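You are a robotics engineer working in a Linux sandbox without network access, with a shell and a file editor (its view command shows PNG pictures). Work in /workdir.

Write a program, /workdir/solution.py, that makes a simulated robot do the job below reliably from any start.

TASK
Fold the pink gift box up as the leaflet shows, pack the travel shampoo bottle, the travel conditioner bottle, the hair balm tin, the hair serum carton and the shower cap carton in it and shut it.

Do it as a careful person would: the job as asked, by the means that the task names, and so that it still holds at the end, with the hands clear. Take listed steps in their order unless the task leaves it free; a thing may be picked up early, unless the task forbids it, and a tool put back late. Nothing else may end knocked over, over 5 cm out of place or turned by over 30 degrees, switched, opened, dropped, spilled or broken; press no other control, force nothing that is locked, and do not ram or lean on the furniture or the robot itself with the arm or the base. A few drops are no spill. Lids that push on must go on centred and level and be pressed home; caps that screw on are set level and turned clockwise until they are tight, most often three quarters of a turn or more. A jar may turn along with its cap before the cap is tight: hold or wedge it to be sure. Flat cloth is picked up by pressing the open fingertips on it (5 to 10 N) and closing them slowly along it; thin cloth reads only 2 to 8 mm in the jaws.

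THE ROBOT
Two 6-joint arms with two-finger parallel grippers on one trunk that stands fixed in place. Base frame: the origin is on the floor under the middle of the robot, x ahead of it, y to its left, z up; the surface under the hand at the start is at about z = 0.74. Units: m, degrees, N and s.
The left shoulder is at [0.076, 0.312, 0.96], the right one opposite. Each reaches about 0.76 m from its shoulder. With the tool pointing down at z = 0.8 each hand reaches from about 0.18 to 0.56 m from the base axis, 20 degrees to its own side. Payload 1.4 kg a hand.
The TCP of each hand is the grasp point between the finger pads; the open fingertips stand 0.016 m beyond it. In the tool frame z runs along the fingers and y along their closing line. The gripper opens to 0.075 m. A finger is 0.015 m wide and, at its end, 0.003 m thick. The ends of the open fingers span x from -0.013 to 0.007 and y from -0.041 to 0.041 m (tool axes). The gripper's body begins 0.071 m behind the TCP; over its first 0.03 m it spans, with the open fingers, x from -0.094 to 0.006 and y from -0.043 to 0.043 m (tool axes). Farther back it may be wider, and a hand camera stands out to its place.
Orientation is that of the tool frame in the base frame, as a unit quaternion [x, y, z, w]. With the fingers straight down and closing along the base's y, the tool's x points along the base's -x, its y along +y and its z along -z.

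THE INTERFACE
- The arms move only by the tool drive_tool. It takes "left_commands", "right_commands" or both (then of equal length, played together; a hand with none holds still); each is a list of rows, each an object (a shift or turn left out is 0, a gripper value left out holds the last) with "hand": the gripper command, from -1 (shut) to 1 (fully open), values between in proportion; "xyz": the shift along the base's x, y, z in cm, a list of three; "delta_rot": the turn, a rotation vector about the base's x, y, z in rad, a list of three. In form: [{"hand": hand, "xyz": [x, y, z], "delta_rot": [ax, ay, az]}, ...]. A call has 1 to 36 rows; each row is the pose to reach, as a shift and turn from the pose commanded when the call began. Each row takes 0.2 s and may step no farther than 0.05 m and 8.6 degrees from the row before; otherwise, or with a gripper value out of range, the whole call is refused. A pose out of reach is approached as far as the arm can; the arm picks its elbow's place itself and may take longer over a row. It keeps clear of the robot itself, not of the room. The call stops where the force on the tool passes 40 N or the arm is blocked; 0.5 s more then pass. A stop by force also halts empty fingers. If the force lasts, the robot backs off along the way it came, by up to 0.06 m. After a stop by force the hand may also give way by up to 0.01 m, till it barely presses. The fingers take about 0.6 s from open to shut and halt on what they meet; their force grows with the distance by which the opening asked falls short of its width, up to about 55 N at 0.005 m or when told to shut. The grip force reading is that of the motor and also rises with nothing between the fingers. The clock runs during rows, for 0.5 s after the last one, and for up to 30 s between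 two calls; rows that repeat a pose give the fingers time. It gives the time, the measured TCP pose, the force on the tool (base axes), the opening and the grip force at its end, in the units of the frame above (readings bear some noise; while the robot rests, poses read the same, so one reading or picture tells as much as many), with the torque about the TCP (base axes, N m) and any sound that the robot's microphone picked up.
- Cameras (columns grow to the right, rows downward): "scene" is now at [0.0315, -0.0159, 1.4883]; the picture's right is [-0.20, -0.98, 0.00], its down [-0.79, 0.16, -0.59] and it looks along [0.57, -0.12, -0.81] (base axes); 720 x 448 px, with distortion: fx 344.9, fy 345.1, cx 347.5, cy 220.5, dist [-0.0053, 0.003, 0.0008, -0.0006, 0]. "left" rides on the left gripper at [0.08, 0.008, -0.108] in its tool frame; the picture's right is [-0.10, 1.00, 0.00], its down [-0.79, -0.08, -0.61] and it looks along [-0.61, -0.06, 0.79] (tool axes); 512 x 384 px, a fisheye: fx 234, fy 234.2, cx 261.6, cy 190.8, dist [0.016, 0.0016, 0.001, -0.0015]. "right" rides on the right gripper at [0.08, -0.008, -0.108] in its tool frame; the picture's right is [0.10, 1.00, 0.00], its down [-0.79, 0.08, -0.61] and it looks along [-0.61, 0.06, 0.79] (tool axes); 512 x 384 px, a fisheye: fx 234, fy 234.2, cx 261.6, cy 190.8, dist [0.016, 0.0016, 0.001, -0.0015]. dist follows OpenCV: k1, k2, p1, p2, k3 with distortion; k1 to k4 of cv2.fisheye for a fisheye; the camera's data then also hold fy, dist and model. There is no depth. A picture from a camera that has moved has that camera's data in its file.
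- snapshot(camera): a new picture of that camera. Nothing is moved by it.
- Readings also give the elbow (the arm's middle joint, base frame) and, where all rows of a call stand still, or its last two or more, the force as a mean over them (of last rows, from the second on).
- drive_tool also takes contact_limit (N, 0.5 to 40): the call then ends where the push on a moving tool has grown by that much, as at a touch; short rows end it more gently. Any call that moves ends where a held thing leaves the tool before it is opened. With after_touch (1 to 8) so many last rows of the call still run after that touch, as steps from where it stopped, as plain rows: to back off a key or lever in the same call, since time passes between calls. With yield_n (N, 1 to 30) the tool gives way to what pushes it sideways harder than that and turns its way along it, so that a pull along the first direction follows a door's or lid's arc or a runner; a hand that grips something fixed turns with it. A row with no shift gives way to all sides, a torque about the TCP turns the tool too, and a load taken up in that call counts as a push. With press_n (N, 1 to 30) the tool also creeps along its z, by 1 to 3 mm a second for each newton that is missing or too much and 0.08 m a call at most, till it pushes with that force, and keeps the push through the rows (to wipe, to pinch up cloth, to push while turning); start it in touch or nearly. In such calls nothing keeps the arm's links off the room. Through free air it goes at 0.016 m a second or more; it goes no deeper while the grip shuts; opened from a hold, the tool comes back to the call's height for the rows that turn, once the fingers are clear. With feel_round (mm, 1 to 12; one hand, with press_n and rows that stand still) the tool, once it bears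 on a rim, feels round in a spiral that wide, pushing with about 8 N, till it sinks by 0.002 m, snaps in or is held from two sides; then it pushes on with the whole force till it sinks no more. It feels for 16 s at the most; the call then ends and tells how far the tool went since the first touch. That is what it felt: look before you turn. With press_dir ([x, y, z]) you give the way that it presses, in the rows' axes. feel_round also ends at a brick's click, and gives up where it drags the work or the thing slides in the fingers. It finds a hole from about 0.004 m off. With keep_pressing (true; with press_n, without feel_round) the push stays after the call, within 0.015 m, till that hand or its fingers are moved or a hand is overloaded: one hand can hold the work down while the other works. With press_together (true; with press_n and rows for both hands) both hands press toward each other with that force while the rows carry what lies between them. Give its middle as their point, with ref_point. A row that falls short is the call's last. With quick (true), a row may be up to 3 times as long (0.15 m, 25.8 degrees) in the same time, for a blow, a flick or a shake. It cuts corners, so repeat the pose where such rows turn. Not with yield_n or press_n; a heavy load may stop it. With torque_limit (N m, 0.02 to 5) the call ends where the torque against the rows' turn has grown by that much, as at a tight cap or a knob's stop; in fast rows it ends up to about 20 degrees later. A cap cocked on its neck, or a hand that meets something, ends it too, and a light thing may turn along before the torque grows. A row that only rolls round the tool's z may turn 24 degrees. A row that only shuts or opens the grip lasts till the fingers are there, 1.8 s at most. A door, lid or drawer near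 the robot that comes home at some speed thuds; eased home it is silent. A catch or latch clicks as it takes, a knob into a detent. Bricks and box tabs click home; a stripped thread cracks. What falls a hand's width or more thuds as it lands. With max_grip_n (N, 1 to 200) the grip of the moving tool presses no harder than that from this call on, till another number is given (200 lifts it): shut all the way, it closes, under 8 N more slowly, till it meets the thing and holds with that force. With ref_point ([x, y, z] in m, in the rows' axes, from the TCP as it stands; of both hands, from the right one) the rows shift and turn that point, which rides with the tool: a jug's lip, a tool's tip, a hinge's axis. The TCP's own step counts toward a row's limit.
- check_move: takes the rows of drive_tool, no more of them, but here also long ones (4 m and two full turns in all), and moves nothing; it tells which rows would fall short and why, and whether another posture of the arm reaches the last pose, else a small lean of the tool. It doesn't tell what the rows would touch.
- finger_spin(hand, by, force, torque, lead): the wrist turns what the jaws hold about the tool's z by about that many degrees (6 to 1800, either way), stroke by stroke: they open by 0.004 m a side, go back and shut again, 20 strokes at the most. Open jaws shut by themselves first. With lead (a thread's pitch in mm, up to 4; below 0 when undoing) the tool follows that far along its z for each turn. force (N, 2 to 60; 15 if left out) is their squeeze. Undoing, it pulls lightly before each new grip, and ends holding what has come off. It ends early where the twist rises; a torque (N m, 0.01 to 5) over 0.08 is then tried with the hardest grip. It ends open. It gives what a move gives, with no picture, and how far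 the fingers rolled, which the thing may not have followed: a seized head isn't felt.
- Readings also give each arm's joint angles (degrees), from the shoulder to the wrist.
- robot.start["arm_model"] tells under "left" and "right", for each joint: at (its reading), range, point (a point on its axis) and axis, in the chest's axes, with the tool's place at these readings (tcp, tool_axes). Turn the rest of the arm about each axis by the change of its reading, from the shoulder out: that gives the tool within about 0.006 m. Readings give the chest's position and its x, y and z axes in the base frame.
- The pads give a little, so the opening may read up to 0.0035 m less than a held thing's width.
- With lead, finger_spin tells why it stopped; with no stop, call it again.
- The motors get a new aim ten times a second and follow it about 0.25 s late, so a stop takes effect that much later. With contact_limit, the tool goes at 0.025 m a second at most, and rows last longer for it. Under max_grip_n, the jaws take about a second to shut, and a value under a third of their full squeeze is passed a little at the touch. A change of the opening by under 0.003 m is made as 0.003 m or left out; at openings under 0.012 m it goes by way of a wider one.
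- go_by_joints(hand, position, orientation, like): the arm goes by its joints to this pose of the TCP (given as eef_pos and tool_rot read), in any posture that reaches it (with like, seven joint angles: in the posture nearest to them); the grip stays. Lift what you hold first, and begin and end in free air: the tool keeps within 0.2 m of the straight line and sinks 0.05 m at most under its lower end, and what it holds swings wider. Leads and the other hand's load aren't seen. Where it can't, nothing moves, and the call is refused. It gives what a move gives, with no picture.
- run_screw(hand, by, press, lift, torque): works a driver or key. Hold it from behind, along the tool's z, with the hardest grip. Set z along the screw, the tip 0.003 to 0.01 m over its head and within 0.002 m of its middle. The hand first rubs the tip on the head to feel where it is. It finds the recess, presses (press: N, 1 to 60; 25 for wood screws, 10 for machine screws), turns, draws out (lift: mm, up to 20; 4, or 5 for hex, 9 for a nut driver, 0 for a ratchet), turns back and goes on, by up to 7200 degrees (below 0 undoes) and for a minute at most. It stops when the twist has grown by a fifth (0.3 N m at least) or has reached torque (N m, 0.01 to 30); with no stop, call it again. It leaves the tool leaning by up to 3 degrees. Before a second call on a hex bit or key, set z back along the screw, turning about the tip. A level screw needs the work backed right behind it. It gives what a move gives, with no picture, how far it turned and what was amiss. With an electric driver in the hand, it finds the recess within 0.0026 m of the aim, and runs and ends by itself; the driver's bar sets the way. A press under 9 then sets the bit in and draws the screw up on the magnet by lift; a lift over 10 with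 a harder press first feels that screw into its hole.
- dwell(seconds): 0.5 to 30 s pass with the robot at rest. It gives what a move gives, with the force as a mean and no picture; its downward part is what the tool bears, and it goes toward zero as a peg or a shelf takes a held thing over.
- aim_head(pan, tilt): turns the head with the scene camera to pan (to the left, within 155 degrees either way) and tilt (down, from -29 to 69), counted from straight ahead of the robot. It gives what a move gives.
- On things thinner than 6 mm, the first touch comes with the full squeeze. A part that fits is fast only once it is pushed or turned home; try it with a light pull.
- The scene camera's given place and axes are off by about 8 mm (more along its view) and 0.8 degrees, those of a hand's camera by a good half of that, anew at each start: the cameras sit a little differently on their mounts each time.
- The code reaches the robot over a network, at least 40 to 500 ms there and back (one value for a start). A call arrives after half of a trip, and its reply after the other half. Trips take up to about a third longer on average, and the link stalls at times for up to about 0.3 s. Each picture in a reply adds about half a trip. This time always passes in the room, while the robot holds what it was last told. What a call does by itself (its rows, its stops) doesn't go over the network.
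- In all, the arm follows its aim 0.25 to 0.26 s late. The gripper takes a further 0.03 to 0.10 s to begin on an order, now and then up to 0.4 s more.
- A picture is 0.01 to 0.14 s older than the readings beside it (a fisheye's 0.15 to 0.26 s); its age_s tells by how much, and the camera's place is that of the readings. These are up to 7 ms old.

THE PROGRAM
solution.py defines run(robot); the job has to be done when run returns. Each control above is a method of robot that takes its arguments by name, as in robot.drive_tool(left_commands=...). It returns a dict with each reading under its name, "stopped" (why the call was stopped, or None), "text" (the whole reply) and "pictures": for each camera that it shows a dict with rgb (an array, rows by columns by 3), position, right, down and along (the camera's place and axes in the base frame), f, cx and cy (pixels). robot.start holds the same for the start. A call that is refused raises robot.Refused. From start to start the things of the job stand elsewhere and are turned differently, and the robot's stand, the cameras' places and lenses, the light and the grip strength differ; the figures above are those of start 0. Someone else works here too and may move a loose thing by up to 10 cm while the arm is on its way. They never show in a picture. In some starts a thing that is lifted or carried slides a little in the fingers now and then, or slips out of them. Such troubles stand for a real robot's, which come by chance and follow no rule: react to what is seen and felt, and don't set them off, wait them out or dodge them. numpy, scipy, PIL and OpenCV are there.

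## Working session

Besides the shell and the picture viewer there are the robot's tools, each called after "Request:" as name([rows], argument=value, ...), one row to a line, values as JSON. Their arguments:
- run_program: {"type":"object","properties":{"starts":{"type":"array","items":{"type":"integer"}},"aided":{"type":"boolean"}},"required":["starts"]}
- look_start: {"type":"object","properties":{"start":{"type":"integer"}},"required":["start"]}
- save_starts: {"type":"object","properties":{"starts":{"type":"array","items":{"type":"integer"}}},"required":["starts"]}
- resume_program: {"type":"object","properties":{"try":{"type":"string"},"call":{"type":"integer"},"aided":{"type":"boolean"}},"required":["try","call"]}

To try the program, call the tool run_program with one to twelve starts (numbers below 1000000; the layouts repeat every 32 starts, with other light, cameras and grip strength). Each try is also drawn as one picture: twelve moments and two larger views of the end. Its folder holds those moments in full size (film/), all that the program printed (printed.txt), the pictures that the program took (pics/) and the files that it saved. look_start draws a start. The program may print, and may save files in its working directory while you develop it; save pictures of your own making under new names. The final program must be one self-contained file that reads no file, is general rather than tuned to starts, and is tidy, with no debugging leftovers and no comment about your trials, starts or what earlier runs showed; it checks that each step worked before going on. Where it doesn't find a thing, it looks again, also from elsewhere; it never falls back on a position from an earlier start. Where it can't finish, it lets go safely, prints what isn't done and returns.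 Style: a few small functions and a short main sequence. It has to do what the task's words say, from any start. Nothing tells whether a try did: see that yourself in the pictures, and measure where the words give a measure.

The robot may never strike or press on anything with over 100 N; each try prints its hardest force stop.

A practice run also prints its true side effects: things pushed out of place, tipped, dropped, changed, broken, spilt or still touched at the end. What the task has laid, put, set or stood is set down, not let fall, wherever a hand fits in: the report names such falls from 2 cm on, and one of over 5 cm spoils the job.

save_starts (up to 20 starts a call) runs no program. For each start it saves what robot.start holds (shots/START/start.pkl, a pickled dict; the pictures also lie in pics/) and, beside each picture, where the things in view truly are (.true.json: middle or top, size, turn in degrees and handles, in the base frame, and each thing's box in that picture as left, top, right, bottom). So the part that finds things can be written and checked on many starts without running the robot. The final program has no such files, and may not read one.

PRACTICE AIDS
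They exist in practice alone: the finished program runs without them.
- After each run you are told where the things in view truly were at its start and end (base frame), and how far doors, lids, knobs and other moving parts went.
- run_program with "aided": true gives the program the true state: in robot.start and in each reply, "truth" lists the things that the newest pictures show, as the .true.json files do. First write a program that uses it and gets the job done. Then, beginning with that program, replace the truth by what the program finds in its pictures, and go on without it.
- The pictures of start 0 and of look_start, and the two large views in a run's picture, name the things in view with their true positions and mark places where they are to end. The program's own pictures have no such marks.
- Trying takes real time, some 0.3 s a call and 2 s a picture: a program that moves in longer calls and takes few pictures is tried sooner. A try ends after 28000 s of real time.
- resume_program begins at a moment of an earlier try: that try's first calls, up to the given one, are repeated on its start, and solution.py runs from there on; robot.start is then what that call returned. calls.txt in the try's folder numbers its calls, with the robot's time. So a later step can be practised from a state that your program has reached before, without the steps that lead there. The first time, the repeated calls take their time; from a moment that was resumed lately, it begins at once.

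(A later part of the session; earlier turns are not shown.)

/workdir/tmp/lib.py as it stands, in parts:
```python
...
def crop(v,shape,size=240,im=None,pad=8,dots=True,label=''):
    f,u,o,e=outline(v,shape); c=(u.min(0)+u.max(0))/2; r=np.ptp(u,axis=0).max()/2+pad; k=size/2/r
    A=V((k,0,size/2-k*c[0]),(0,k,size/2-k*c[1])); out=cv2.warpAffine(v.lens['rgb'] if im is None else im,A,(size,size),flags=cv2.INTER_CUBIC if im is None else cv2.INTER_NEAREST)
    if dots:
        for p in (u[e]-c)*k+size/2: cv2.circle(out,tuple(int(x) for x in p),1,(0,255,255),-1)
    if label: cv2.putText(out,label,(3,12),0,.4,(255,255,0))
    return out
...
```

View /workdir/tmp/a.png

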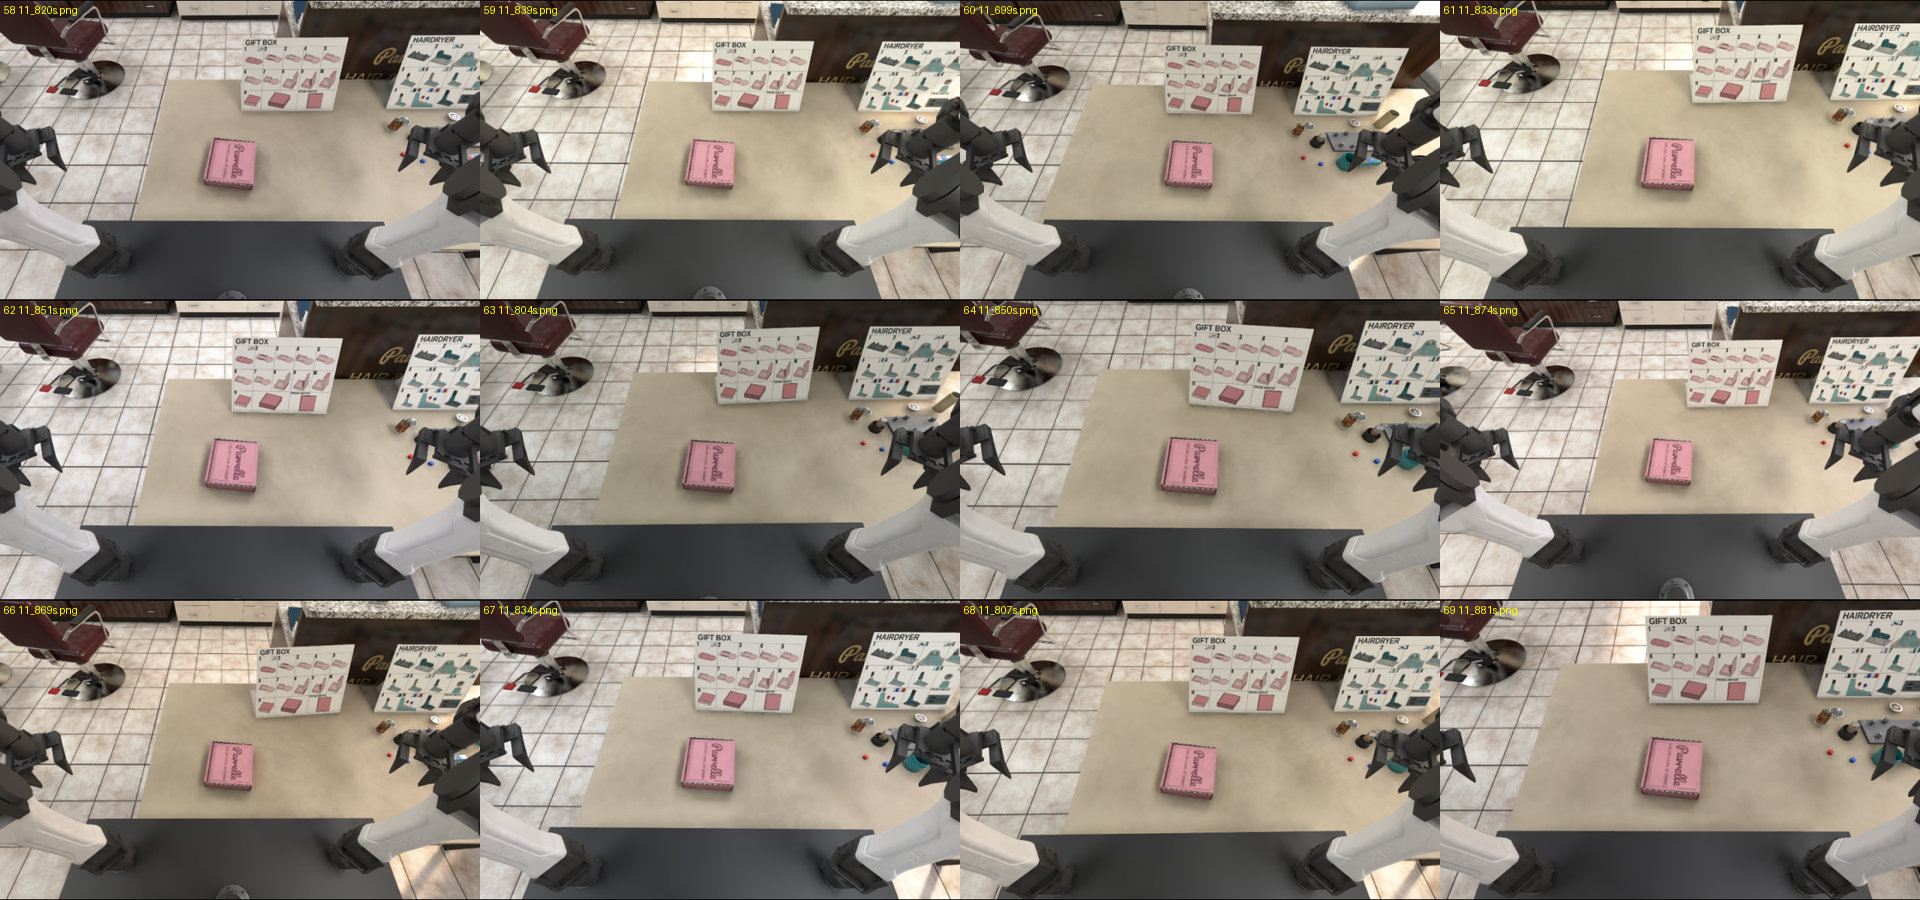

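```bash
cd /workdir && python3 - <<'E'
from PIL import Image, ImageDraw
import glob
im=Image.open('runs/081_start58/film.png'); print(im.size)
for s in (58,):
    print([f.split('/')[-1] for f in sorted(glob.glob(f'runs/081_start{s}/pics/*.png'))])
E
tail -120 runs/081_start58/calls.txt | awk '{printf "%s:%s:%s ", $1,$2,$4}'
```

```text
(1280, 1000)
['000_left.png', '000_right.png', '000_scene.png', '007_scene.png', '009_left.png', '012_left.png', '014_left.png', '017_left.png', '019_left.png', '022_scene.png', '024_right.png', '027_right.png', '029_right.png', '032_right.png', '034_scene.png', '035_scene.png', '038_left.png', '050_scene.png', '053_left.png', '065_scene.png', '068_left.png', '080_scene.png', '083_left.png', '090_left.png', '097_left.png', '100_left.png', '110_scene.png', '112_scene.png', '117_scene.png', '120_scene.png', '125_scene.png', '128_scene.png', '130_left.png', '132_left.png', '135_left.png', '137_left.png', '139_left.png', '142_left.png', '144_left.png', '146_scene.png', '148_right.png', '150_right.png', '152_right.png', '155_right.png', '157_right.png', '159_right.png', '162_right.png', '164_right.png', '166_right.png', '168_scene.png', '171_scene.png', '194_scene.png', '196_scene.png', '200_scene.png', '203_scene.png', '219_scene.png', '228_scene.png', '233_scene.png', '237_scene.png', '245_scene.png', '269_scene.png', '273_scene.png', '281_scene.png', '289_scene.png', '297_scene.png', '300_scene.png', '302_scene.png', '310_scene.png', '318_scene.png', '326_scene.png', '328_scene.png', '337_scene.png', '348_scene.png', '354_scene.png', '355_scene.png', '357_left.png', '361_scene.png', '367_scene.png', '368_scene.png', '370_left.png', '374_scene.png', '380_scene.png', '381_scene.png', '383_left.png', '387_scene.png', '393_scene.png', '394_scene.png',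 '396_left.png', '400_scene.png', '406_scene.png', '407_scene.png', '409_left.png', '415_scene.png', '416_scene.png', '418_left.png', '424_left.png', '426_left.png', '430_scene.png', '436_scene.png', '437_scene.png', '439_scene.png', '443_scene.png', '459_scene.png', '478_scene.png', '479_scene.png']
328:607.6:drive_tool 329:607.6:snapshot 330:611.1:drive_tool 331:613.1:drive_tool 332:614.1:drive_tool 333:615.3:drive_tool 334:619.0:drive_tool 335:619.0:snapshot 336:621.5:snapshot 337:626.7:drive_tool 338:626.7:snapshot 339:630.7:drive_tool 340:633.0:drive_tool 341:634.2:drive_tool 342:634.3:snapshot 343:638.1:drive_tool 344:640.1:drive_tool 345:641.1:drive_tool 346:642.2:drive_tool 347:645.9:drive_tool 348:646.0:snapshot 349:648.9:snapshot 350:653.8:drive_tool 351:653.8:snapshot 352:657.7:drive_tool 353:659.9:drive_tool 354:661.0:drive_tool 355:661.1:snapshot 356:664.8:drive_tool 357:666.8:drive_tool 358:668.0:drive_tool 359:669.2:drive_tool 360:672.6:drive_tool 361:672.7:snapshot 362:675.4:snapshot 363:679.4:drive_tool 364:679.4:snapshot 365:683.0:drive_tool 366:685.1:drive_tool 367:686.3:drive_tool 368:686.4:snapshot 369:689.8:drive_tool 370:691.8:drive_tool 371:693.0:drive_tool 372:694.2:drive_tool 373:698.3:drive_tool 374:698.3:snapshot 375:700.6:snapshot 376:705.5:drive_tool 377:705.5:snapshot 378:708.8:drive_tool 379:712.8:drive_tool 380:714.1:drive_tool 381:715.3:drive_tool 382:719.5:drive_tool 383:719.5:snapshot 384:721.8:snapshot 385:726.8:drive_tool 386:726.8:snapshot 387:729.4:drive_tool 388:731.2:drive_tool 389:733.8:drive_tool 390:735.2:drive_tool 391:737.0:drive_tool 392:737.0:snapshot 393:739.8:drive_tool 394:739.8:snapshot 395:742.9:drive_tool 396:745.1:drive_tool 397:746.2:drive_tool 398:746.3:snapshot 399:750.0:drive_tool 400:752.0:drive_tool 401:752.9:drive_tool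 402:754.1:drive_tool 403:757.5:drive_tool 404:757.6:snapshot 405:760.5:snapshot 406:764.0:drive_tool 407:764.0:snapshot 408:766.3:drive_tool 409:767.4:drive_tool 410:768.4:drive_tool 411:768.4:snapshot 412:771.0:drive_tool 413:772.6:drive_tool 414:773.6:drive_tool 415:775.0:drive_tool 416:777.2:drive_tool 417:778.9:drive_tool 418:781.1:drive_tool 419:782.3:drive_tool 420:783.5:drive_tool 421:784.5:drive_tool 422:785.6:drive_tool 423:787.0:drive_tool 424:788.2:drive_tool 425:789.4:drive_tool 426:790.8:drive_tool 427:790.8:snapshot 428:793.9:drive_tool 429:797.1:drive_tool 430:797.9:drive_tool 431:798.7:drive_tool 432:800.0:drive_tool 433:800.7:drive_tool 434:801.5:drive_tool 435:802.3:drive_tool 436:803.1:drive_tool 437:804.5:drive_tool 438:806.5:drive_tool 439:808.3:drive_tool 440:810.8:drive_tool 441:811.6:drive_tool 442:812.8:drive_tool 443:814.0:drive_tool 444:816.8:drive_tool 445:819.5:drive_tool 446:819.5:snapshot 447:820.1:snapshot 
```

View /workdir/runs/081_start58/film.png

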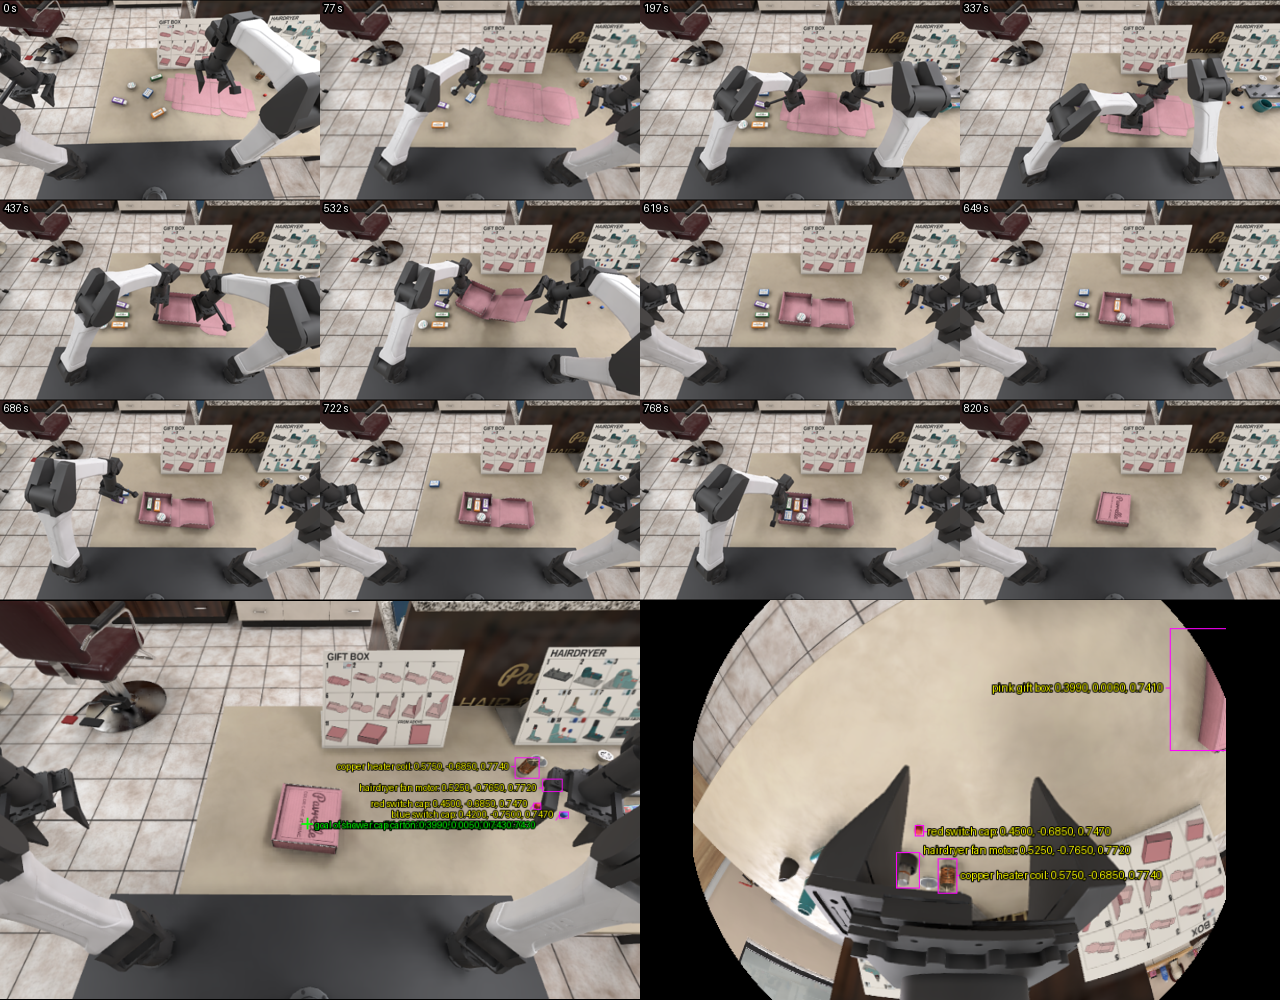

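```bash
cd /workdir && python3 - <<'E'
from PIL import Image, ImageDraw
import glob, json, numpy as np, cv2
def proj(d,p):
    r=np.array(p)-np.array(d['position']); x,y,z=r@np.array(d['right']),r@np.array(d['down']),r@np.array(d['along'])
    return d['cx']+d['f']*x/z, d['cy']+d['f']*y/z
A=[];B=[]
for s in range(58,70):
    fs=sorted(glob.glob(f'runs/081_start{s}/pics/*_scene.png'))
    n=[int(f.split('/')[-1][:3]) for f in fs]
    pairs=[i for i in range(1,len(n)) if n[i]==n[i-1]+1]
    last=fs[-1]; pre=fs[pairs[-2]]
    im=np.array(Image.open(last).convert('RGB')).astype(float)
    m=(im[...,0]>1.2*im[...,1])&(im[...,2]>1.02*im[...,1])&(im[...,0]>110)
    k,l,st,c=cv2.connectedComponentsWithStats(m.astype(np.uint8))
    j=1+np.argmax(st[1:,4]); cx,cy=c[j]
    for f,L,dx in ((pre,A,0),(last,B,0)):
        I=Image.open(f).convert('RGB').crop((int(cx-55+dx),int(cy-55),int(cx+55+dx),int(cy+55))).resize((320,320),Image.LANCZOS)
        ImageDraw.Draw(I).text((4,4),f'{s} {f.split("/")[-1]}',fill=(0,0,0)); L.append(I)
for L,name in ((A,'a'),(B,'b')):
    out=Image.new('RGB',(320*4,320*3))
    for i,im in enumerate(L): out.paste(im,((i%4)*320,(i//4)*320))
    out.save(f'tmp/{name}.png')
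E
```

```text
(no output)
```

View /workdir/tmp/a.png

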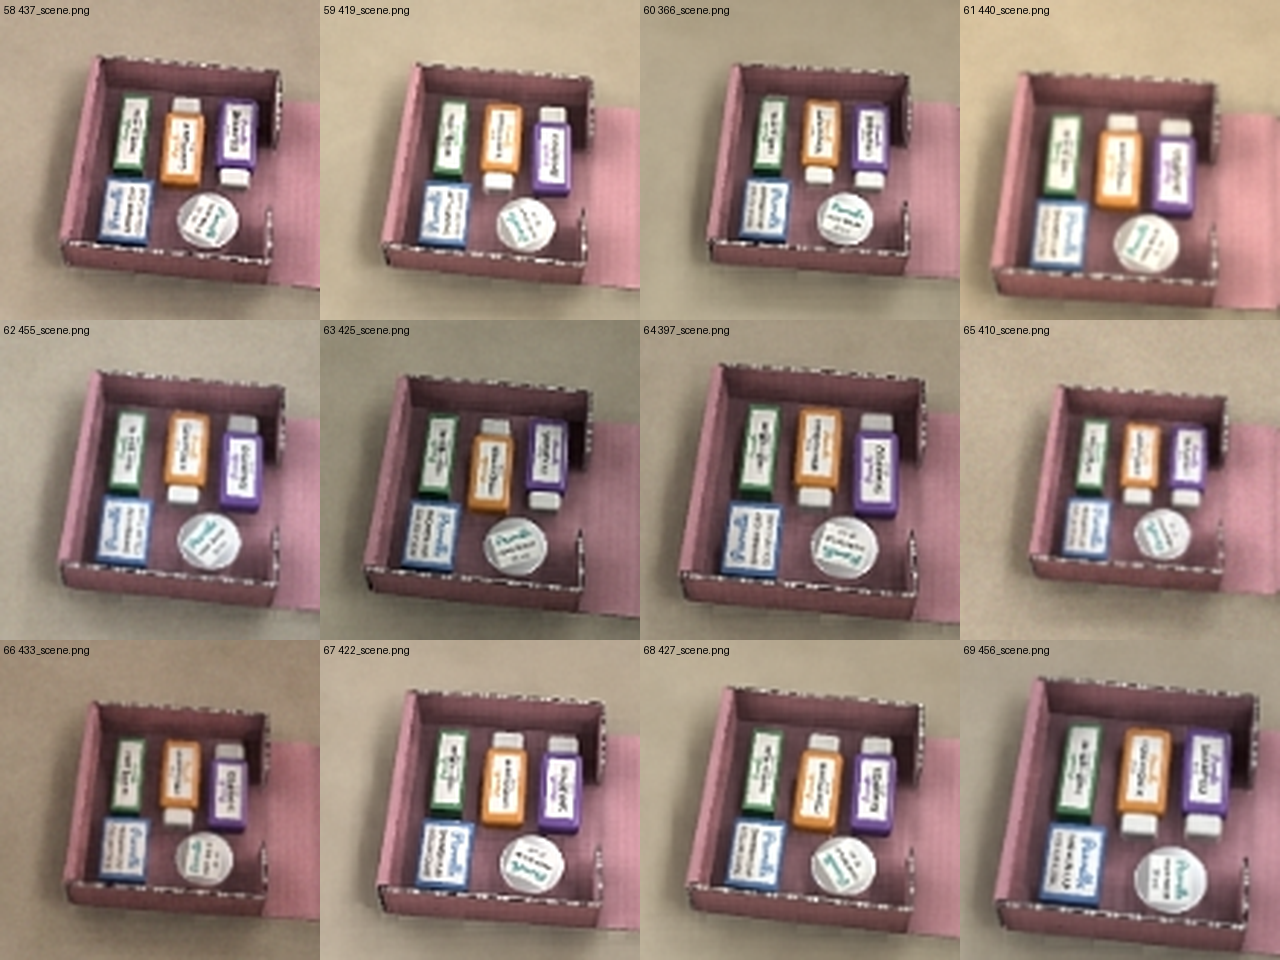

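View /workdir/tmp/b.png

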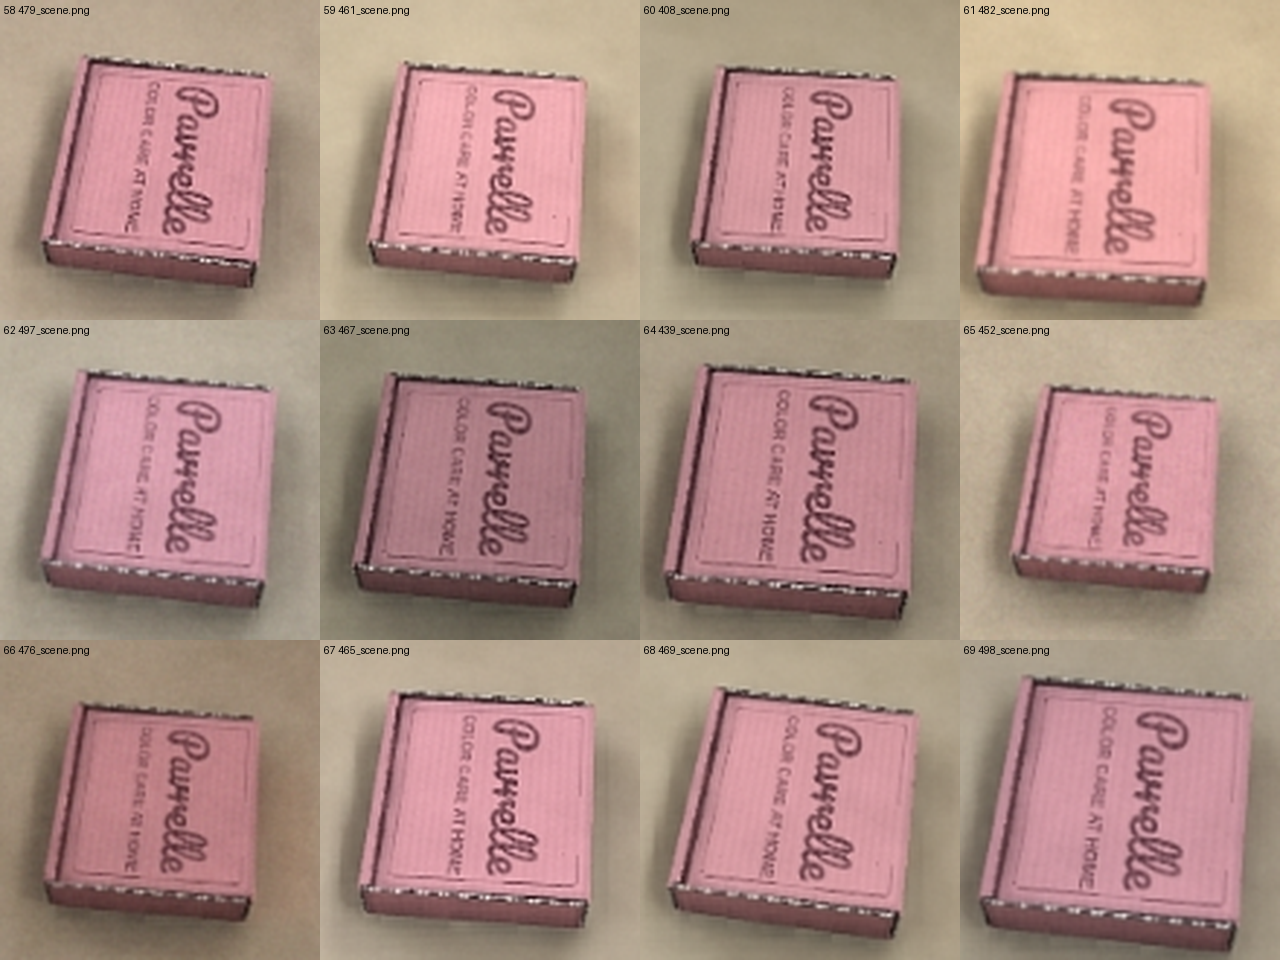

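```bash
cd /workdir && grep -n "^def \|^class \|    def " solution.py | sed -n 1,220p | awk -F'[(:]' '{printf "%s:%s | ", $1,$2}'; echo; sed -n '/^def run/,$p' solution.py
```

```text
20:class Stuck | 26:def V | 35:def sin | 39:def cos | 43:def heading | 47:def wrap | 51:def turn | 55:def Rx | 59:def Ry | 63:def Rz | 67:def rotvec | 71:def down | 87:def foot | 91:def forward | 104:def inverse | 116:def slack | 125:def true_pose | 132:def joints_for | 150:def rectangle | 154:def rim | 161:def blank | 188:def box_shape | 198:def centred | 219:def finger_shape | 233:class View | 236:    def __init__ | 255:    def table_colour | 265:    def pixels | 279:    def from_above | 285:    def cover | 293:    def match | 299:def camera_pose | 303:def grid | 307:def sample | 311:def outline | 326:def find_edges | 340:def fit_outline | 359:def box_cues | 363:def refit_camera | 367:    def seen | 375:def paint | 385:def best_match | 398:def search_box | 410:def find_blank | 417:def measure_box | 419:    def shape | 422:    def merit | 425:    def refined | 436:def likely_spots | 438:    def blurred | 449:def roundness | 451:    def ring | 458:def match_item | 464:    def template | 476:def match_either_way | 486:def find_items | 507:def at | 512:def shifted | 516:def placed | 520:class Arm | 523:    def __init__ | 527:    def command | 531:    def reaches | 537:    def between | 545:    def camera | 553:class Rig | 556:    def __init__ | 564:    def call | 570:    def reading | 574:    def stay | 580:    def pose | 586:    def lag | 591:    def opening | 594:    def move | 617:    def rows | 631:    def play | 657:    def row | 662:    def set_grip | 667:    def settle | 678:    def leaning | 685:    def travel | 694:    def withdraw | 699:    def park | 705:    def readings_of | 711: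    def view | 724:def weight | 731:def solve_errors | 733:    def misfit | 744:def sight | 762:def aim_head | 767:def survey | 783:def calibrate | 798:def recentre | 808:def round_about | 823:def as_at_work | 842:def in_the_way | 847:def distance | 851:def look_for | 866:def free_spot | 877:def drag_goal | 887:def grasp_axes | 889:    def reached | 904:def reaching | 911:def slide_item | 930:def holds | 934:def pick | 956:def grasp | 966:def let_go | 972:def put | 974:    def moved | 987:def make_room | 1002:def is_inside | 1006:def place_for | 1010:def is_packed | 1016:def pack | 1046:def near | 1050:def locate | 1058:def recognise | 1067:def slide_blank | 1094:def lay_out | 1102:def holding | 1110:def release | 1120:def pinches | 1124:def take | 1144:def carry | 1154:def jaw | 1159:def touching | 1164:def strayed | 1169:def stand_back | 1187:def outer_pad | 1195:def raise_side | 1197:    def at_edge | 1201:    def on_face | 1205:    def reached | 1236:def lever_blank | 1238:    def pad | 1241:    def arc | 1260:def side_stands | 1266:def fold_far_side | 1267:    def held | 1289:def fold_near_side | 1290:    def held | 1303:def sweep_ear | 1308:    def outward | 1311:    def on_ear | 1331:def fold_far_front_ear | 1337:def fold_near_front_ear | 1343:def on_inner_wall | 1345:    def way | 1355:def lift_front_wall | 1357:    def at_edge | 1370:def roll_front_wall | 1382:def seat_front_wall | 1384:    def on_wall | 1398:def press_front_wall | 1406:def fold_front_wall | 1435:def fold_back_ear | 1443:def on_lid | 1445:    def way | 1452:def behind_lid | 1460:def raise_back_wall | 1462:    def at_edge | 1484:def roll_wing | 1486:    def on_wing | 1507:def on_tab | 1517:def fold_flap | 1519:    def on_flap | 1547:def crease_wing | 1576:def straddle | 1584:def vee | 1596:def backstop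 | 1601:def lift_lid | 1612:def swing_lid_over | 1638:def lead_flap_in | 1653:def tuck_flap | 1655:    def on_top | 1673:def shut | 1687:def get_ready | 1696:def fine_tune | 1703:def set_down | 1733:def attempt | 1742:def run | 
def run(robot):
    rig = Rig(robot)
    for i, (name, step) in enumerate(STEPS):
        try:
            attempt(rig, name, step)
        except (Stuck, robot.Refused) as trouble:
            print(f'Stopped: {trouble}. Not done:', ', '.join(name for name, _ in STEPS[i:]))
            stand_back(rig)
            break
```

```bash
cd /workdir && for s in $(seq 58 69); do echo -n "$s: "; ls runs/081_start$s/pics/*.png | sed 's/.*_\(.\)[a-z]*\.png/\1/' | tr -d '\n'; echo; done
```

```text
58: lrsslllllsrrrrsslslslsllllsssssslllllllsrrrrrrrrrsssssssssssssssssssssssssslssslssslssslssslsslllssssssss
59: lrsslllllsrrrrsslslslslslllsssslllllllsrrrrrrrrrssssssssssssssssssssssssslssslssslssslssslssssssss
60: lrsslllllsrrrrssssslllllllsrrrrrrrrrssssssssssssssssssssssssslssslssslssslssslllssssssss
61: lrsslllllsrrrrsslsllslllsssssslllllllsrrrrrrrrrssssssssssssssssssssssssssslssslssslssslsssllllllssssssss
62: lrsslllllsrrrrsslslslllsssssslllllllsrrrrrrrrrsssssssssssssssssssssssssllssslssslssslsslsssllllllllssssssss
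63: lrsslllllsrrrrsslslslsllllsssssslllllllsrrrrrrrrrssssssssssssssssssssssssssllssslssslssslssslssssssss
64: lrsslllllsrrrrsslslslllsssslllllllsrrrrrrrrrsssssssssssssssssssssssssslssslssslssslssslssssssss
65: lrsslllllsrrrrsslslslllsssssslllllllsrrrrrrrrrsssssssssssssssssssssssssslssslssslssslssslllssssssss
66: lrsslllllsrrrrsslslslsllslllsssssslllllllsrrrrrrrrrssssssssssssssssssssssssslssslssslssslssslssslssssssss
67: lrsslllllsrrrrsslsllsllsssslllllllsrrrrrrrrrssssssssssssssssssssssssssslssslsslssslssslssslssssssss
68: lrsslllllsrrrrsslsllllllsssslllllllsrrrrrrrrrsssssssssssssssssssssssssssslssslssslssslssslllssssssss
69: lrsslllllsrrrrsslsllllsssssslllllllsrrrrrrrrrsssssssssssssssssssssssssssslssslllssslssslssslsslsslsslllsslssssssss
```

```bash
cd /workdir && sed -n 840,1045p solution.py; sed -n 1670,1750p solution.py
```

```text
def in_the_way(name, pose):
    corners = V(*centred(ITEMS[name].length, ITEMS[name].width)) @ Rz(pose[2])[:2, :2].T + pose[:2]
    return any(x < .63 and y < .13 for x, y in corners)


def distance(places):
    return norm(places[..., :2] - foot(1)[:2], axis=-1)


def look_for(rig, names):
    """Where the items lie, and the table's bare places: from the scene camera, and if need be from the hand's."""
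    rig.park('left')
    view = rig.view()
    found = find_items(view)
    bare = cv2.medianBlur(np.uint8(view.from_above(view.kind['table'], TABLE_TOP, TABLE + .01) > .5), 3)
    for x, y in ((.35, .28), (.5, .25), (.5, .05), (.33, .05)):
        if any(name not in found for name in names):
            tip = V(x, y, .17)
            axes = rig.leaning('left', tip, down(heading(foot(1) - tip)))
            rig.travel('left', at(tip, axes, OPEN), WORLD, hold=4)
            found = {**find_items(rig.view('left')), **found}
    return found, bare


def free_spot(name, bare):
    """A clear place on the table for an item, out of the box's way and in easy reach."""
    item, (x, y) = ITEMS[name], np.moveaxis(TABLE_TOP, 2, 0)
    for margins in ((.06, .035), (.04, .02), (.025, .01)):
        clear = cv2.erode(bare, np.ones(np.int32((V(item.width, item.length) + margins) / .004)), borderValue=0)
        good = (clear > 0) & (x > .3) & (x < .53) & (y > .145 + item.length / 2) & (y < .4)
        if good.any():
            return V(*TABLE_TOP[good][(y + x / 2)[good].argmin()], -90)
    raise Stuck(f'there is no room to lay the {name} aside')


def drag_goal(pose, bare):
    """The place in easy reach to which an item can be slid by the shortest and clearest way."""
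    room = cv2.distanceTransform(bare, cv2.DIST_L2, 3) * .004
    x, y = np.moveaxis(TABLE_TOP, 2, 0)
    goals = TABLE_TOP[(distance(TABLE_TOP) < .46) & (x > .38) & (y > 0) & (y < .33)
                      & (norm(TABLE_TOP - pose[:2], axis=2) > .025)]
    tight = np.maximum(.06 - sample(room, (np.linspace(pose[:2], goals, 12) - TABLE_TOP[0, 0])[..., ::-1] / .004), 0)
    return goals[(norm(goals - pose[:2], axis=1) + 4 * tight.mean(0) + 4 * tight[-1]).argmin()]


def grasp_axes(rig, name, pose, place):
    """Tool axes that take an item across its width and can lay it at the place; None if there are none."""
    def reached(spot, azimuth, lean):
        return all(rig.arms['left'].reaches(V(*spot[:2], TABLE + high), Rz(azimuth) @ down(0, lean))
                   for high in (GRASP_HIGH, CARRY_HIGH))

    home = heading(foot(1)[:2] - pose[:2])
    along = home + wrap(pose[2] - home, 180)
    azimuths = along, along - np.sign(along - home) * 180
    if ITEMS[name].colour == 'white':
        azimuths = place[2] + 180, home, home + 45, home - 45
    for lean, azimuth in itertools.product((0, 6, 12, 18, 24), azimuths):
        if reached(pose, azimuth, lean) and reached(place, place[2] + 180, lean):
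            return Rz(azimuth) @ down(0, lean)
    return None


def reaching(rig, pose, high, shift=(0, 0), force=NONE):
    """The shut left hand over an item, its camera to one side so that it can lean far in or clear the platform."""
    spot = pose[:2] + shift
    axes = down(90, 25) if pose[0] < .33 else down(heading(foot(1)[:2] - spot) - 85)
    return at(V(*spot, high), rig.leaning('left', V(*spot, .045), axes), 0, force)


def slide_item(rig, name, pose, goal):
    """Slide an item toward the goal with the fingertips on its top. They creep, so they start at its far edge."""
    item, way = ITEMS[name], (goal - pose[:2]) / norm(goal - pose[:2])
    along, across = abs(Rz(-pose[2])[:2, :2] @ way) + 1e-6
    half = min(item.length / along * (.7 if len(item.labels) > 1 else 1), item.width / across, item.length) / 2
    behind = min(.005 if item.colour == 'white' else half - .011, .722 - distance(pose))
    stroke = min(max(3.5 * (behind + half - .012), .03), 1.15 * norm(goal - pose[:2]))
    rig.set_grip('left', 0)
    rig.move(WORLD, step=.015, left=[reaching(rig, pose, high, -behind * way) for high in (.07, .055, .04, .028)]
             + [reaching(rig, pose, THICK, -behind * way, -4 * Z)])
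    if not -.009 < rig.lag('left')[2] < .02 or norm(rig.lag('left')[:2]) > .009:
        stroke = 0
    else:
        rig.move(WORLD, step=.01, left=[reaching(rig, pose, THICK, (d - behind) * way, (*1.5 * way, -4))
                                        for d in np.linspace(0, stroke, 4)])
    rig.withdraw('left', .04 * Z)
    return pose + (*.85 * stroke * way, 0)


def holds(rig, name):
    return any(-.006 < rig.opening('left') - size < .004 for size in (ITEMS[name].width, THICK))


def pick(rig, name, pose, bare, place, margin=.024):
    """Take an item, once two looks agree on its pose, and lift it. Gives the tool's lean, or None without the item."""
    rig.handled[name] += 1
    if rig.handled[name] > 8:
        raise Stuck(f'the {name} could not be picked up')
    bare = bare | (norm(TABLE_TOP - pose[:2], axis=2) < ITEMS[name].length / 2 + .02)
    for _ in range(15):
        axes = grasp_axes(rig, name, pose, place)
        nearer = foot(1)[:2] + (pose[:2] - foot(1)[:2]) * min(1, .66 / distance(pose))
        over = reaching(rig, nearer, CARRY_HIGH) if axes is None else at(V(*pose[:2], CARRY_HIGH), axes)
        rig.travel('left', over._replace(grip=OPEN), WORLD, CARRY_HIGH, hold=4)
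        last, pose = pose, find_items(rig.view('left'), pose[:2], .14).get(name)
        if pose is None:
            return None
        if axes is None and norm(pose[:2] - last[:2]) < .025:
            pose = slide_item(rig, name, pose, drag_goal(pose, bare))
        elif norm(pose[:2] - last[:2]) < .006:
            twist = wrap(pose[2] - last[2], 180) * (ITEMS[name].colour != 'white')
            return grasp(rig, name, pose, Rz(twist) @ axes, min(ITEMS[name].width + margin, OPEN))
    return None


def grasp(rig, name, pose, axes, opening):
    rig.move(WORLD, step=.02, hold=2, left=[at(V(*pose[:2], high), axes, opening) for high in (.05, .03, GRASP_HIGH)])
    rig.set_grip('left', 0, ITEM_GRIP)
    if holds(rig, name) and rig.move(WORLD, left=[at(V(*pose[:2], CARRY_HIGH))], step=.025, max_grip_n=ITEM_GRIP):
        if holds(rig, name):
            return -np.degrees(np.arcsin(axes[2, 0]))
    let_go(rig, name, opening - ITEMS[name].width)
    return None


def let_go(rig, name, margin):
    rig.set_grip('left', max(ITEMS[name].width, rig.opening('left')) + margin, 200)
    here = rig.pose('left', WORLD)[0]
    rig.move(WORLD, left=[at(V(*here[:2], max(here[2], CARRY_HIGH)))], step=.025)


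def put(rig, name, place, lean, floor=0, margin=.02):
    """Set the held item down at a place, or just beside if it meets something. False if it was lost on the way."""
    def moved(tip, step):
        way = [at(tip, down(180, -lean))]
        return holds(rig, name) and rig.move(place, step, hold=2, max_grip_n=ITEM_GRIP, left=way)

    for x, y in ((0, 0), (0, 0), (0, .006), (0, -.006), (-.006, 0), (.005, 0), (0, 0)):
        lowered = moved(V(x, y, CARRY_HIGH), .03) and moved(V(x, y, floor + GRASP_HIGH), .015)
        if lowered and rig.lag('left')[2] < .009:
            break
    carried = holds(rig, name)
    let_go(rig, name, margin)
    return carried


def make_room(rig):
    """Lay aside the items that lie where the box will be folded."""
    for _ in range(10):
        found, bare = look_for(rig, ITEMS)
        names = [name for name in found if in_the_way(name, found[name])]
        if not names:
            return True
        name = min(names, key=lambda name: distance(found[name]))
        spot = free_spot(name, bare)
        lean = pick(rig, name, found[name], bare, spot)
        if lean is not None:
            put(rig, name, spot, lean)
    return False


def is_inside(rig, pose):
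    return np.all(abs(Rz(-rig.box[2])[:2, :2] @ (pose[:2] - rig.box[:2])) < .08)


def place_for(rig, name):
    return rig.box + Rz(rig.box[2]) @ (*ITEMS[name].place, 0)


def is_packed(rig, name, pose):
    """Whether an item is at its place, where the lid's wings and flap pass it, or inside and past setting right."""
    off = abs(Rz(-rig.box[2]) @ (pose - place_for(rig, name)))
    return np.all(off[:2] < (.0075, .01)) or (is_inside(rig, pose) and rig.handled[name] > 4)


def pack(rig):
    """Put the items at their places in the open box: first any that lie askew in it, then the nearest."""
    for _ in range(12):
        found, bare = look_for(rig, set(ITEMS) - rig.packed)
        locate(rig)
        loose = [name for name in found if not is_packed(rig, name, found[name])]
        rig.packed = rig.packed.union(found).difference(loose)
        if not loose:
            return len(rig.packed) == len(ITEMS)
        name = min(loose, key=lambda name: distance(found[name]) - is_inside(rig, found[name]))
        lean = pick(rig, name, found[name], bare, place_for(rig, name), .011 if is_inside(rig, found[name]) else .024)
        if lean is not None:
            locate(rig)
            if put(rig, name, place_for(rig, name), lean, 2 * HALF, .005):
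                rig.packed.add(name)
    return False


# ---------------------------------------------------------------- finding, holding and moving the box

FLAT_PLACE = V(.393, -.115, -4)                 # where both hands reach all round the blank
LID_PLACE = V(.475, -.01, -28)                  # where the right hand can roll both wings
PACKING_PLACE = V(.395, -.015, -6)              # where the left hand reaches all of the box's floor

Grip = namedtuple('Grip', 'hand tip axes thickness press')
GRIPS = {'far side': Grip('right', V(SIDE_X, -.055, .004), down(90, 0, -15), .003, 18),
         'near side': Grip('right', V(-SIDE_X, -.06, .004), down(270, 0, -20), .003, 18),
         'front': Grip('left', V(-.035, EAR_Y, .026), down(180, -12), .009, 12)}


    return home


def shut(rig):
    """Shut the box. True if, with the hands away, it has the shut box's outline and no item shows."""
    tucked = swing_lid_over(rig) and tuck_flap(rig)
    stand_back(rig)
    ajar = [dict(back=back, lid=lid, flap=65)
            for back, lid in ((4, 4), (20, 15), (15, 35), (35, 20), (55, 20), (55, 35), (55, 50), (55, 65))]
    if tucked and not find_items(rig.view(), rig.box[:2], .1):
        return recognise(rig, dict(back=90, lid=90, flap=90), *ajar) == 0
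    recognise(rig, *ajar)
    return False


# ---------------------------------------------------------------- the job

def get_ready(rig):
    aim_head(rig, 0)
    survey(rig)
    for hand in SIDE:
        calibrate(rig, hand, round_about, (.002, .4))
    recentre(rig)
    return True


def fine_tune(rig):
    survey(rig)
    for hand in SIDE:
        calibrate(rig, hand, as_at_work, (.0008, .25))
    return True


def set_down(rig):
    rig.move(right=[at(V(0, -.25, .12), down(220, 0, -20))])
    take(rig, 'front', PACKING_PLACE)
    release(rig)
    rig.park('right')
    return True


STEPS = [('find the box', get_ready),
         ('make room', make_room),
         ('lay the box out', lay_out),
         ('calibrate the arms', fine_tune),
         ('fold the far side', fold_far_side),
         ('fold the near side', fold_near_side),
         ('fold the far front ear', fold_far_front_ear),
         ('fold the near front ear', fold_near_front_ear),
         ('fold the front wall', fold_front_wall),
         ('fold the near back ear', partial(fold_back_ear, s=-1)),
         ('fold the far back ear', partial(fold_back_ear, s=1)),
         ('raise the back wall', raise_back_wall),
         ('fold the far wing', partial(roll_wing, s=1)),
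         ('fold the near wing', partial(roll_wing, s=-1)),
         ('fold the flap', fold_flap),
         ('crease the far wing', partial(crease_wing, s=1)),
         ('crease the near wing', partial(crease_wing, s=-1)),
         ('set the box down', set_down),
         ('pack the items', pack),
         ('shut the lid', shut)]


def attempt(rig, name, step):
    for _ in range(5):
        if step(rig):
            return
        stand_back(rig)
        locate(rig)
    raise Stuck(f'five tries to {name} failed')


def run(robot):
    rig = Rig(robot)
    for i, (name, step) in enumerate(STEPS):
        try:
            attempt(rig, name, step)
        except (Stuck, robot.Refused) as trouble:
            print(f'Stopped: {trouble}. Not done:', ', '.join(name for name, _ in STEPS[i:]))
            stand_back(rig)
            break
```

```bash
cd /workdir && cat > tmp/packsheet.py <<'E'
import sys, glob
from PIL import Image, ImageDraw
run,s=sys.argv[1],sys.argv[2]
fs=sorted(glob.glob(f'runs/{run}_start{s}/pics/*.png'))
k=[f.split('_')[-1][0] for f in fs]
last_r=max(i for i,c in enumerate(k) if c=='r')
first=min(i for i,c in enumerate(k) if c=='l' and i>last_r)
sel=fs[first-1:-5]
ims=[]
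for f in sel:
    im=Image.open(f).convert('RGB')
    if 'scene' in f: im=im.crop((170,110,430,305)).resize((240,180),Image.LANCZOS)
    else: im=im.resize((240,180),Image.LANCZOS)
    ImageDraw.Draw(im).text((3,3),f.split('/')[-1][:5],fill=(255,0,0)); ims.append(im)
n=8; out=Image.new('RGB',(240*n,180*((len(ims)+n-1)//n)))
for i,im in enumerate(ims): out.paste(im,((i%n)*240,(i//n)*180))
out.save(sys.argv[3])
E
python3 tmp/packsheet.py 081 69 tmp/a.png; python3 tmp/packsheet.py 081 66 tmp/b.png
for s in 58 62 66 67 69; do echo "== $s"; python3 - <<E
L=[l.split() for l in open('runs/081_start$s/calls.txt')]
t=0;o=''
for n,tt,_,c in [l[:4] for l in L][-170:-40]:
    o+= ('|' if c=='snapshot' else f'{float(tt)-t:.1f} '); t=float(tt)
print(o)
E
done
```

```text
== 58
|2.6 1.5 4.8 2.2 1.2 1.2 3.6 |2.3 1.3 2.7 2.2 1.7 1.2 1.0 |3.9 |2.6 2.2 1.7 1.2 1.4 2.8 3.2 1.6 |2.8 2.2 1.6 1.2 1.4 2.8 3.2 2.1 1.2 2.2 |1.4 1.2 1.0 2.2 3.0 ||3.2 |3.4 2.2 1.2 |3.5 2.0 1.0 1.2 3.7 ||5.2 |4.0 2.3 1.2 |3.8 2.0 1.0 1.1 3.7 ||4.9 |3.9 2.2 1.1 |3.7 2.0 1.2 1.2 3.4 ||4.0 |3.6 2.1 1.2 |3.4 2.0 1.2 1.2 4.1 ||4.9 |3.3 4.0 1.3 1.2 4.2 ||5.0 |2.6 1.8 2.6 1.4 1.8 |2.8 |3.1 2.2 1.1 |3.7 2.0 0.9 1.2 3.4 ||3.5 |
== 62
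557.0 2.2 |1.4 1.2 1.0 2.2 3.0 ||5.2 |3.4 |3.7 2.2 1.1 |3.9 2.0 1.2 1.1 3.9 ||4.4 |3.3 2.1 1.2 |3.2 2.0 1.7 1.1 3.9 ||5.0 |4.0 2.2 1.2 |3.8 2.0 1.0 1.2 3.5 ||3.9 |4.9 3.7 1.4 1.2 2.8 ||4.3 |3.8 2.2 1.2 |2.7 2.0 1.1 1.2 3.7 ||5.4 |2.6 2.1 1.5 1.6 1.8 |2.5 1.9 1.5 1.6 1.6 |2.6 1.9 1.8 1.6 1.8 |2.6 1.9 1.5 1.6 1.6 |2.6 1.8 1.5 1.6 1.8 |2.8 2.0 1.4 1.4 1.6 |3.1 1.6 1.6 1.4 1.8 |3.9 2.3 1.2 |4.1 2.0 1.1 1.2 3.5 ||3.5 |
== 66
551.6 1.3 3.7 |2.5 1.3 4.9 2.3 1.5 1.2 3.8 |2.2 1.5 2.6 2.3 2.1 1.2 1.1 |4.0 |2.8 2.3 1.7 1.3 1.6 2.9 3.3 1.7 |3.0 2.3 1.7 1.2 1.5 2.9 3.4 2.0 1.4 2.3 |1.6 1.3 1.0 2.3 3.1 ||5.0 |3.8 2.5 1.3 |3.8 2.1 1.1 1.2 3.8 ||5.3 |4.5 2.3 1.3 |1.1 0.9 1.5 0.8 4.0 ||5.4 |4.1 2.3 1.2 |3.7 2.1 1.3 1.3 4.0 ||5.1 |4.2 2.2 1.3 |3.9 2.1 1.2 1.3 3.5 ||4.2 |3.8 2.4 1.3 |3.2 2.1 1.2 1.3 3.8 ||4.4 |3.3 2.3 1.3 |3.4 2.0 1.1 1.3 3.5 ||3.5 |2.4 
== 67
518.2 2.4 1.5 1.3 3.7 |2.3 1.3 5.0 2.3 1.2 1.3 3.8 |2.2 1.5 2.4 2.3 1.9 1.2 1.1 |4.1 |2.8 2.3 1.7 1.4 1.5 2.9 3.3 1.7 |3.0 2.3 1.7 1.3 1.4 2.9 3.3 2.1 1.3 2.2 |1.5 1.3 1.1 2.2 3.2 ||5.0 |4.0 2.3 1.3 |4.1 2.0 1.3 1.3 3.7 ||4.3 |4.0 2.3 1.8 0.9 1.4 0.8 3.4 ||4.5 |4.1 2.5 1.2 |3.5 2.0 1.3 1.2 3.8 ||5.1 |4.0 2.2 1.3 |3.9 2.0 1.3 1.4 3.5 ||4.0 |3.6 2.2 1.3 |3.3 2.1 1.2 1.3 4.0 ||4.3 |3.3 2.3 1.2 |3.6 2.0 1.1 1.3 3.5 ||3.6 |2.5 
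== 69
553.0 2.2 1.6 1.2 1.4 3.0 3.2 1.7 |2.9 2.2 1.7 1.2 1.4 2.9 3.2 2.1 1.2 2.2 |1.4 1.2 1.1 2.2 3.0 ||5.2 |3.6 2.2 1.2 |3.7 2.0 1.0 1.2 3.9 ||5.2 |3.4 1.8 3.3 1.4 3.9 |3.5 |4.3 2.4 1.2 |2.9 2.1 1.1 1.3 3.6 ||3.8 |3.5 2.2 1.2 |3.3 2.0 1.2 1.3 3.5 ||5.0 |3.5 2.2 1.2 |3.7 2.0 1.0 1.2 3.4 ||4.9 |4.6 ||5.0 |4.5 ||5.0 |4.5 ||5.0 |2.5 1.8 2.7 1.5 4.9 |5.9 |4.9 ||4.0 |3.0 2.2 1.2 |4.5 2.0 1.2 1.2 3.7 ||3.5 |
```

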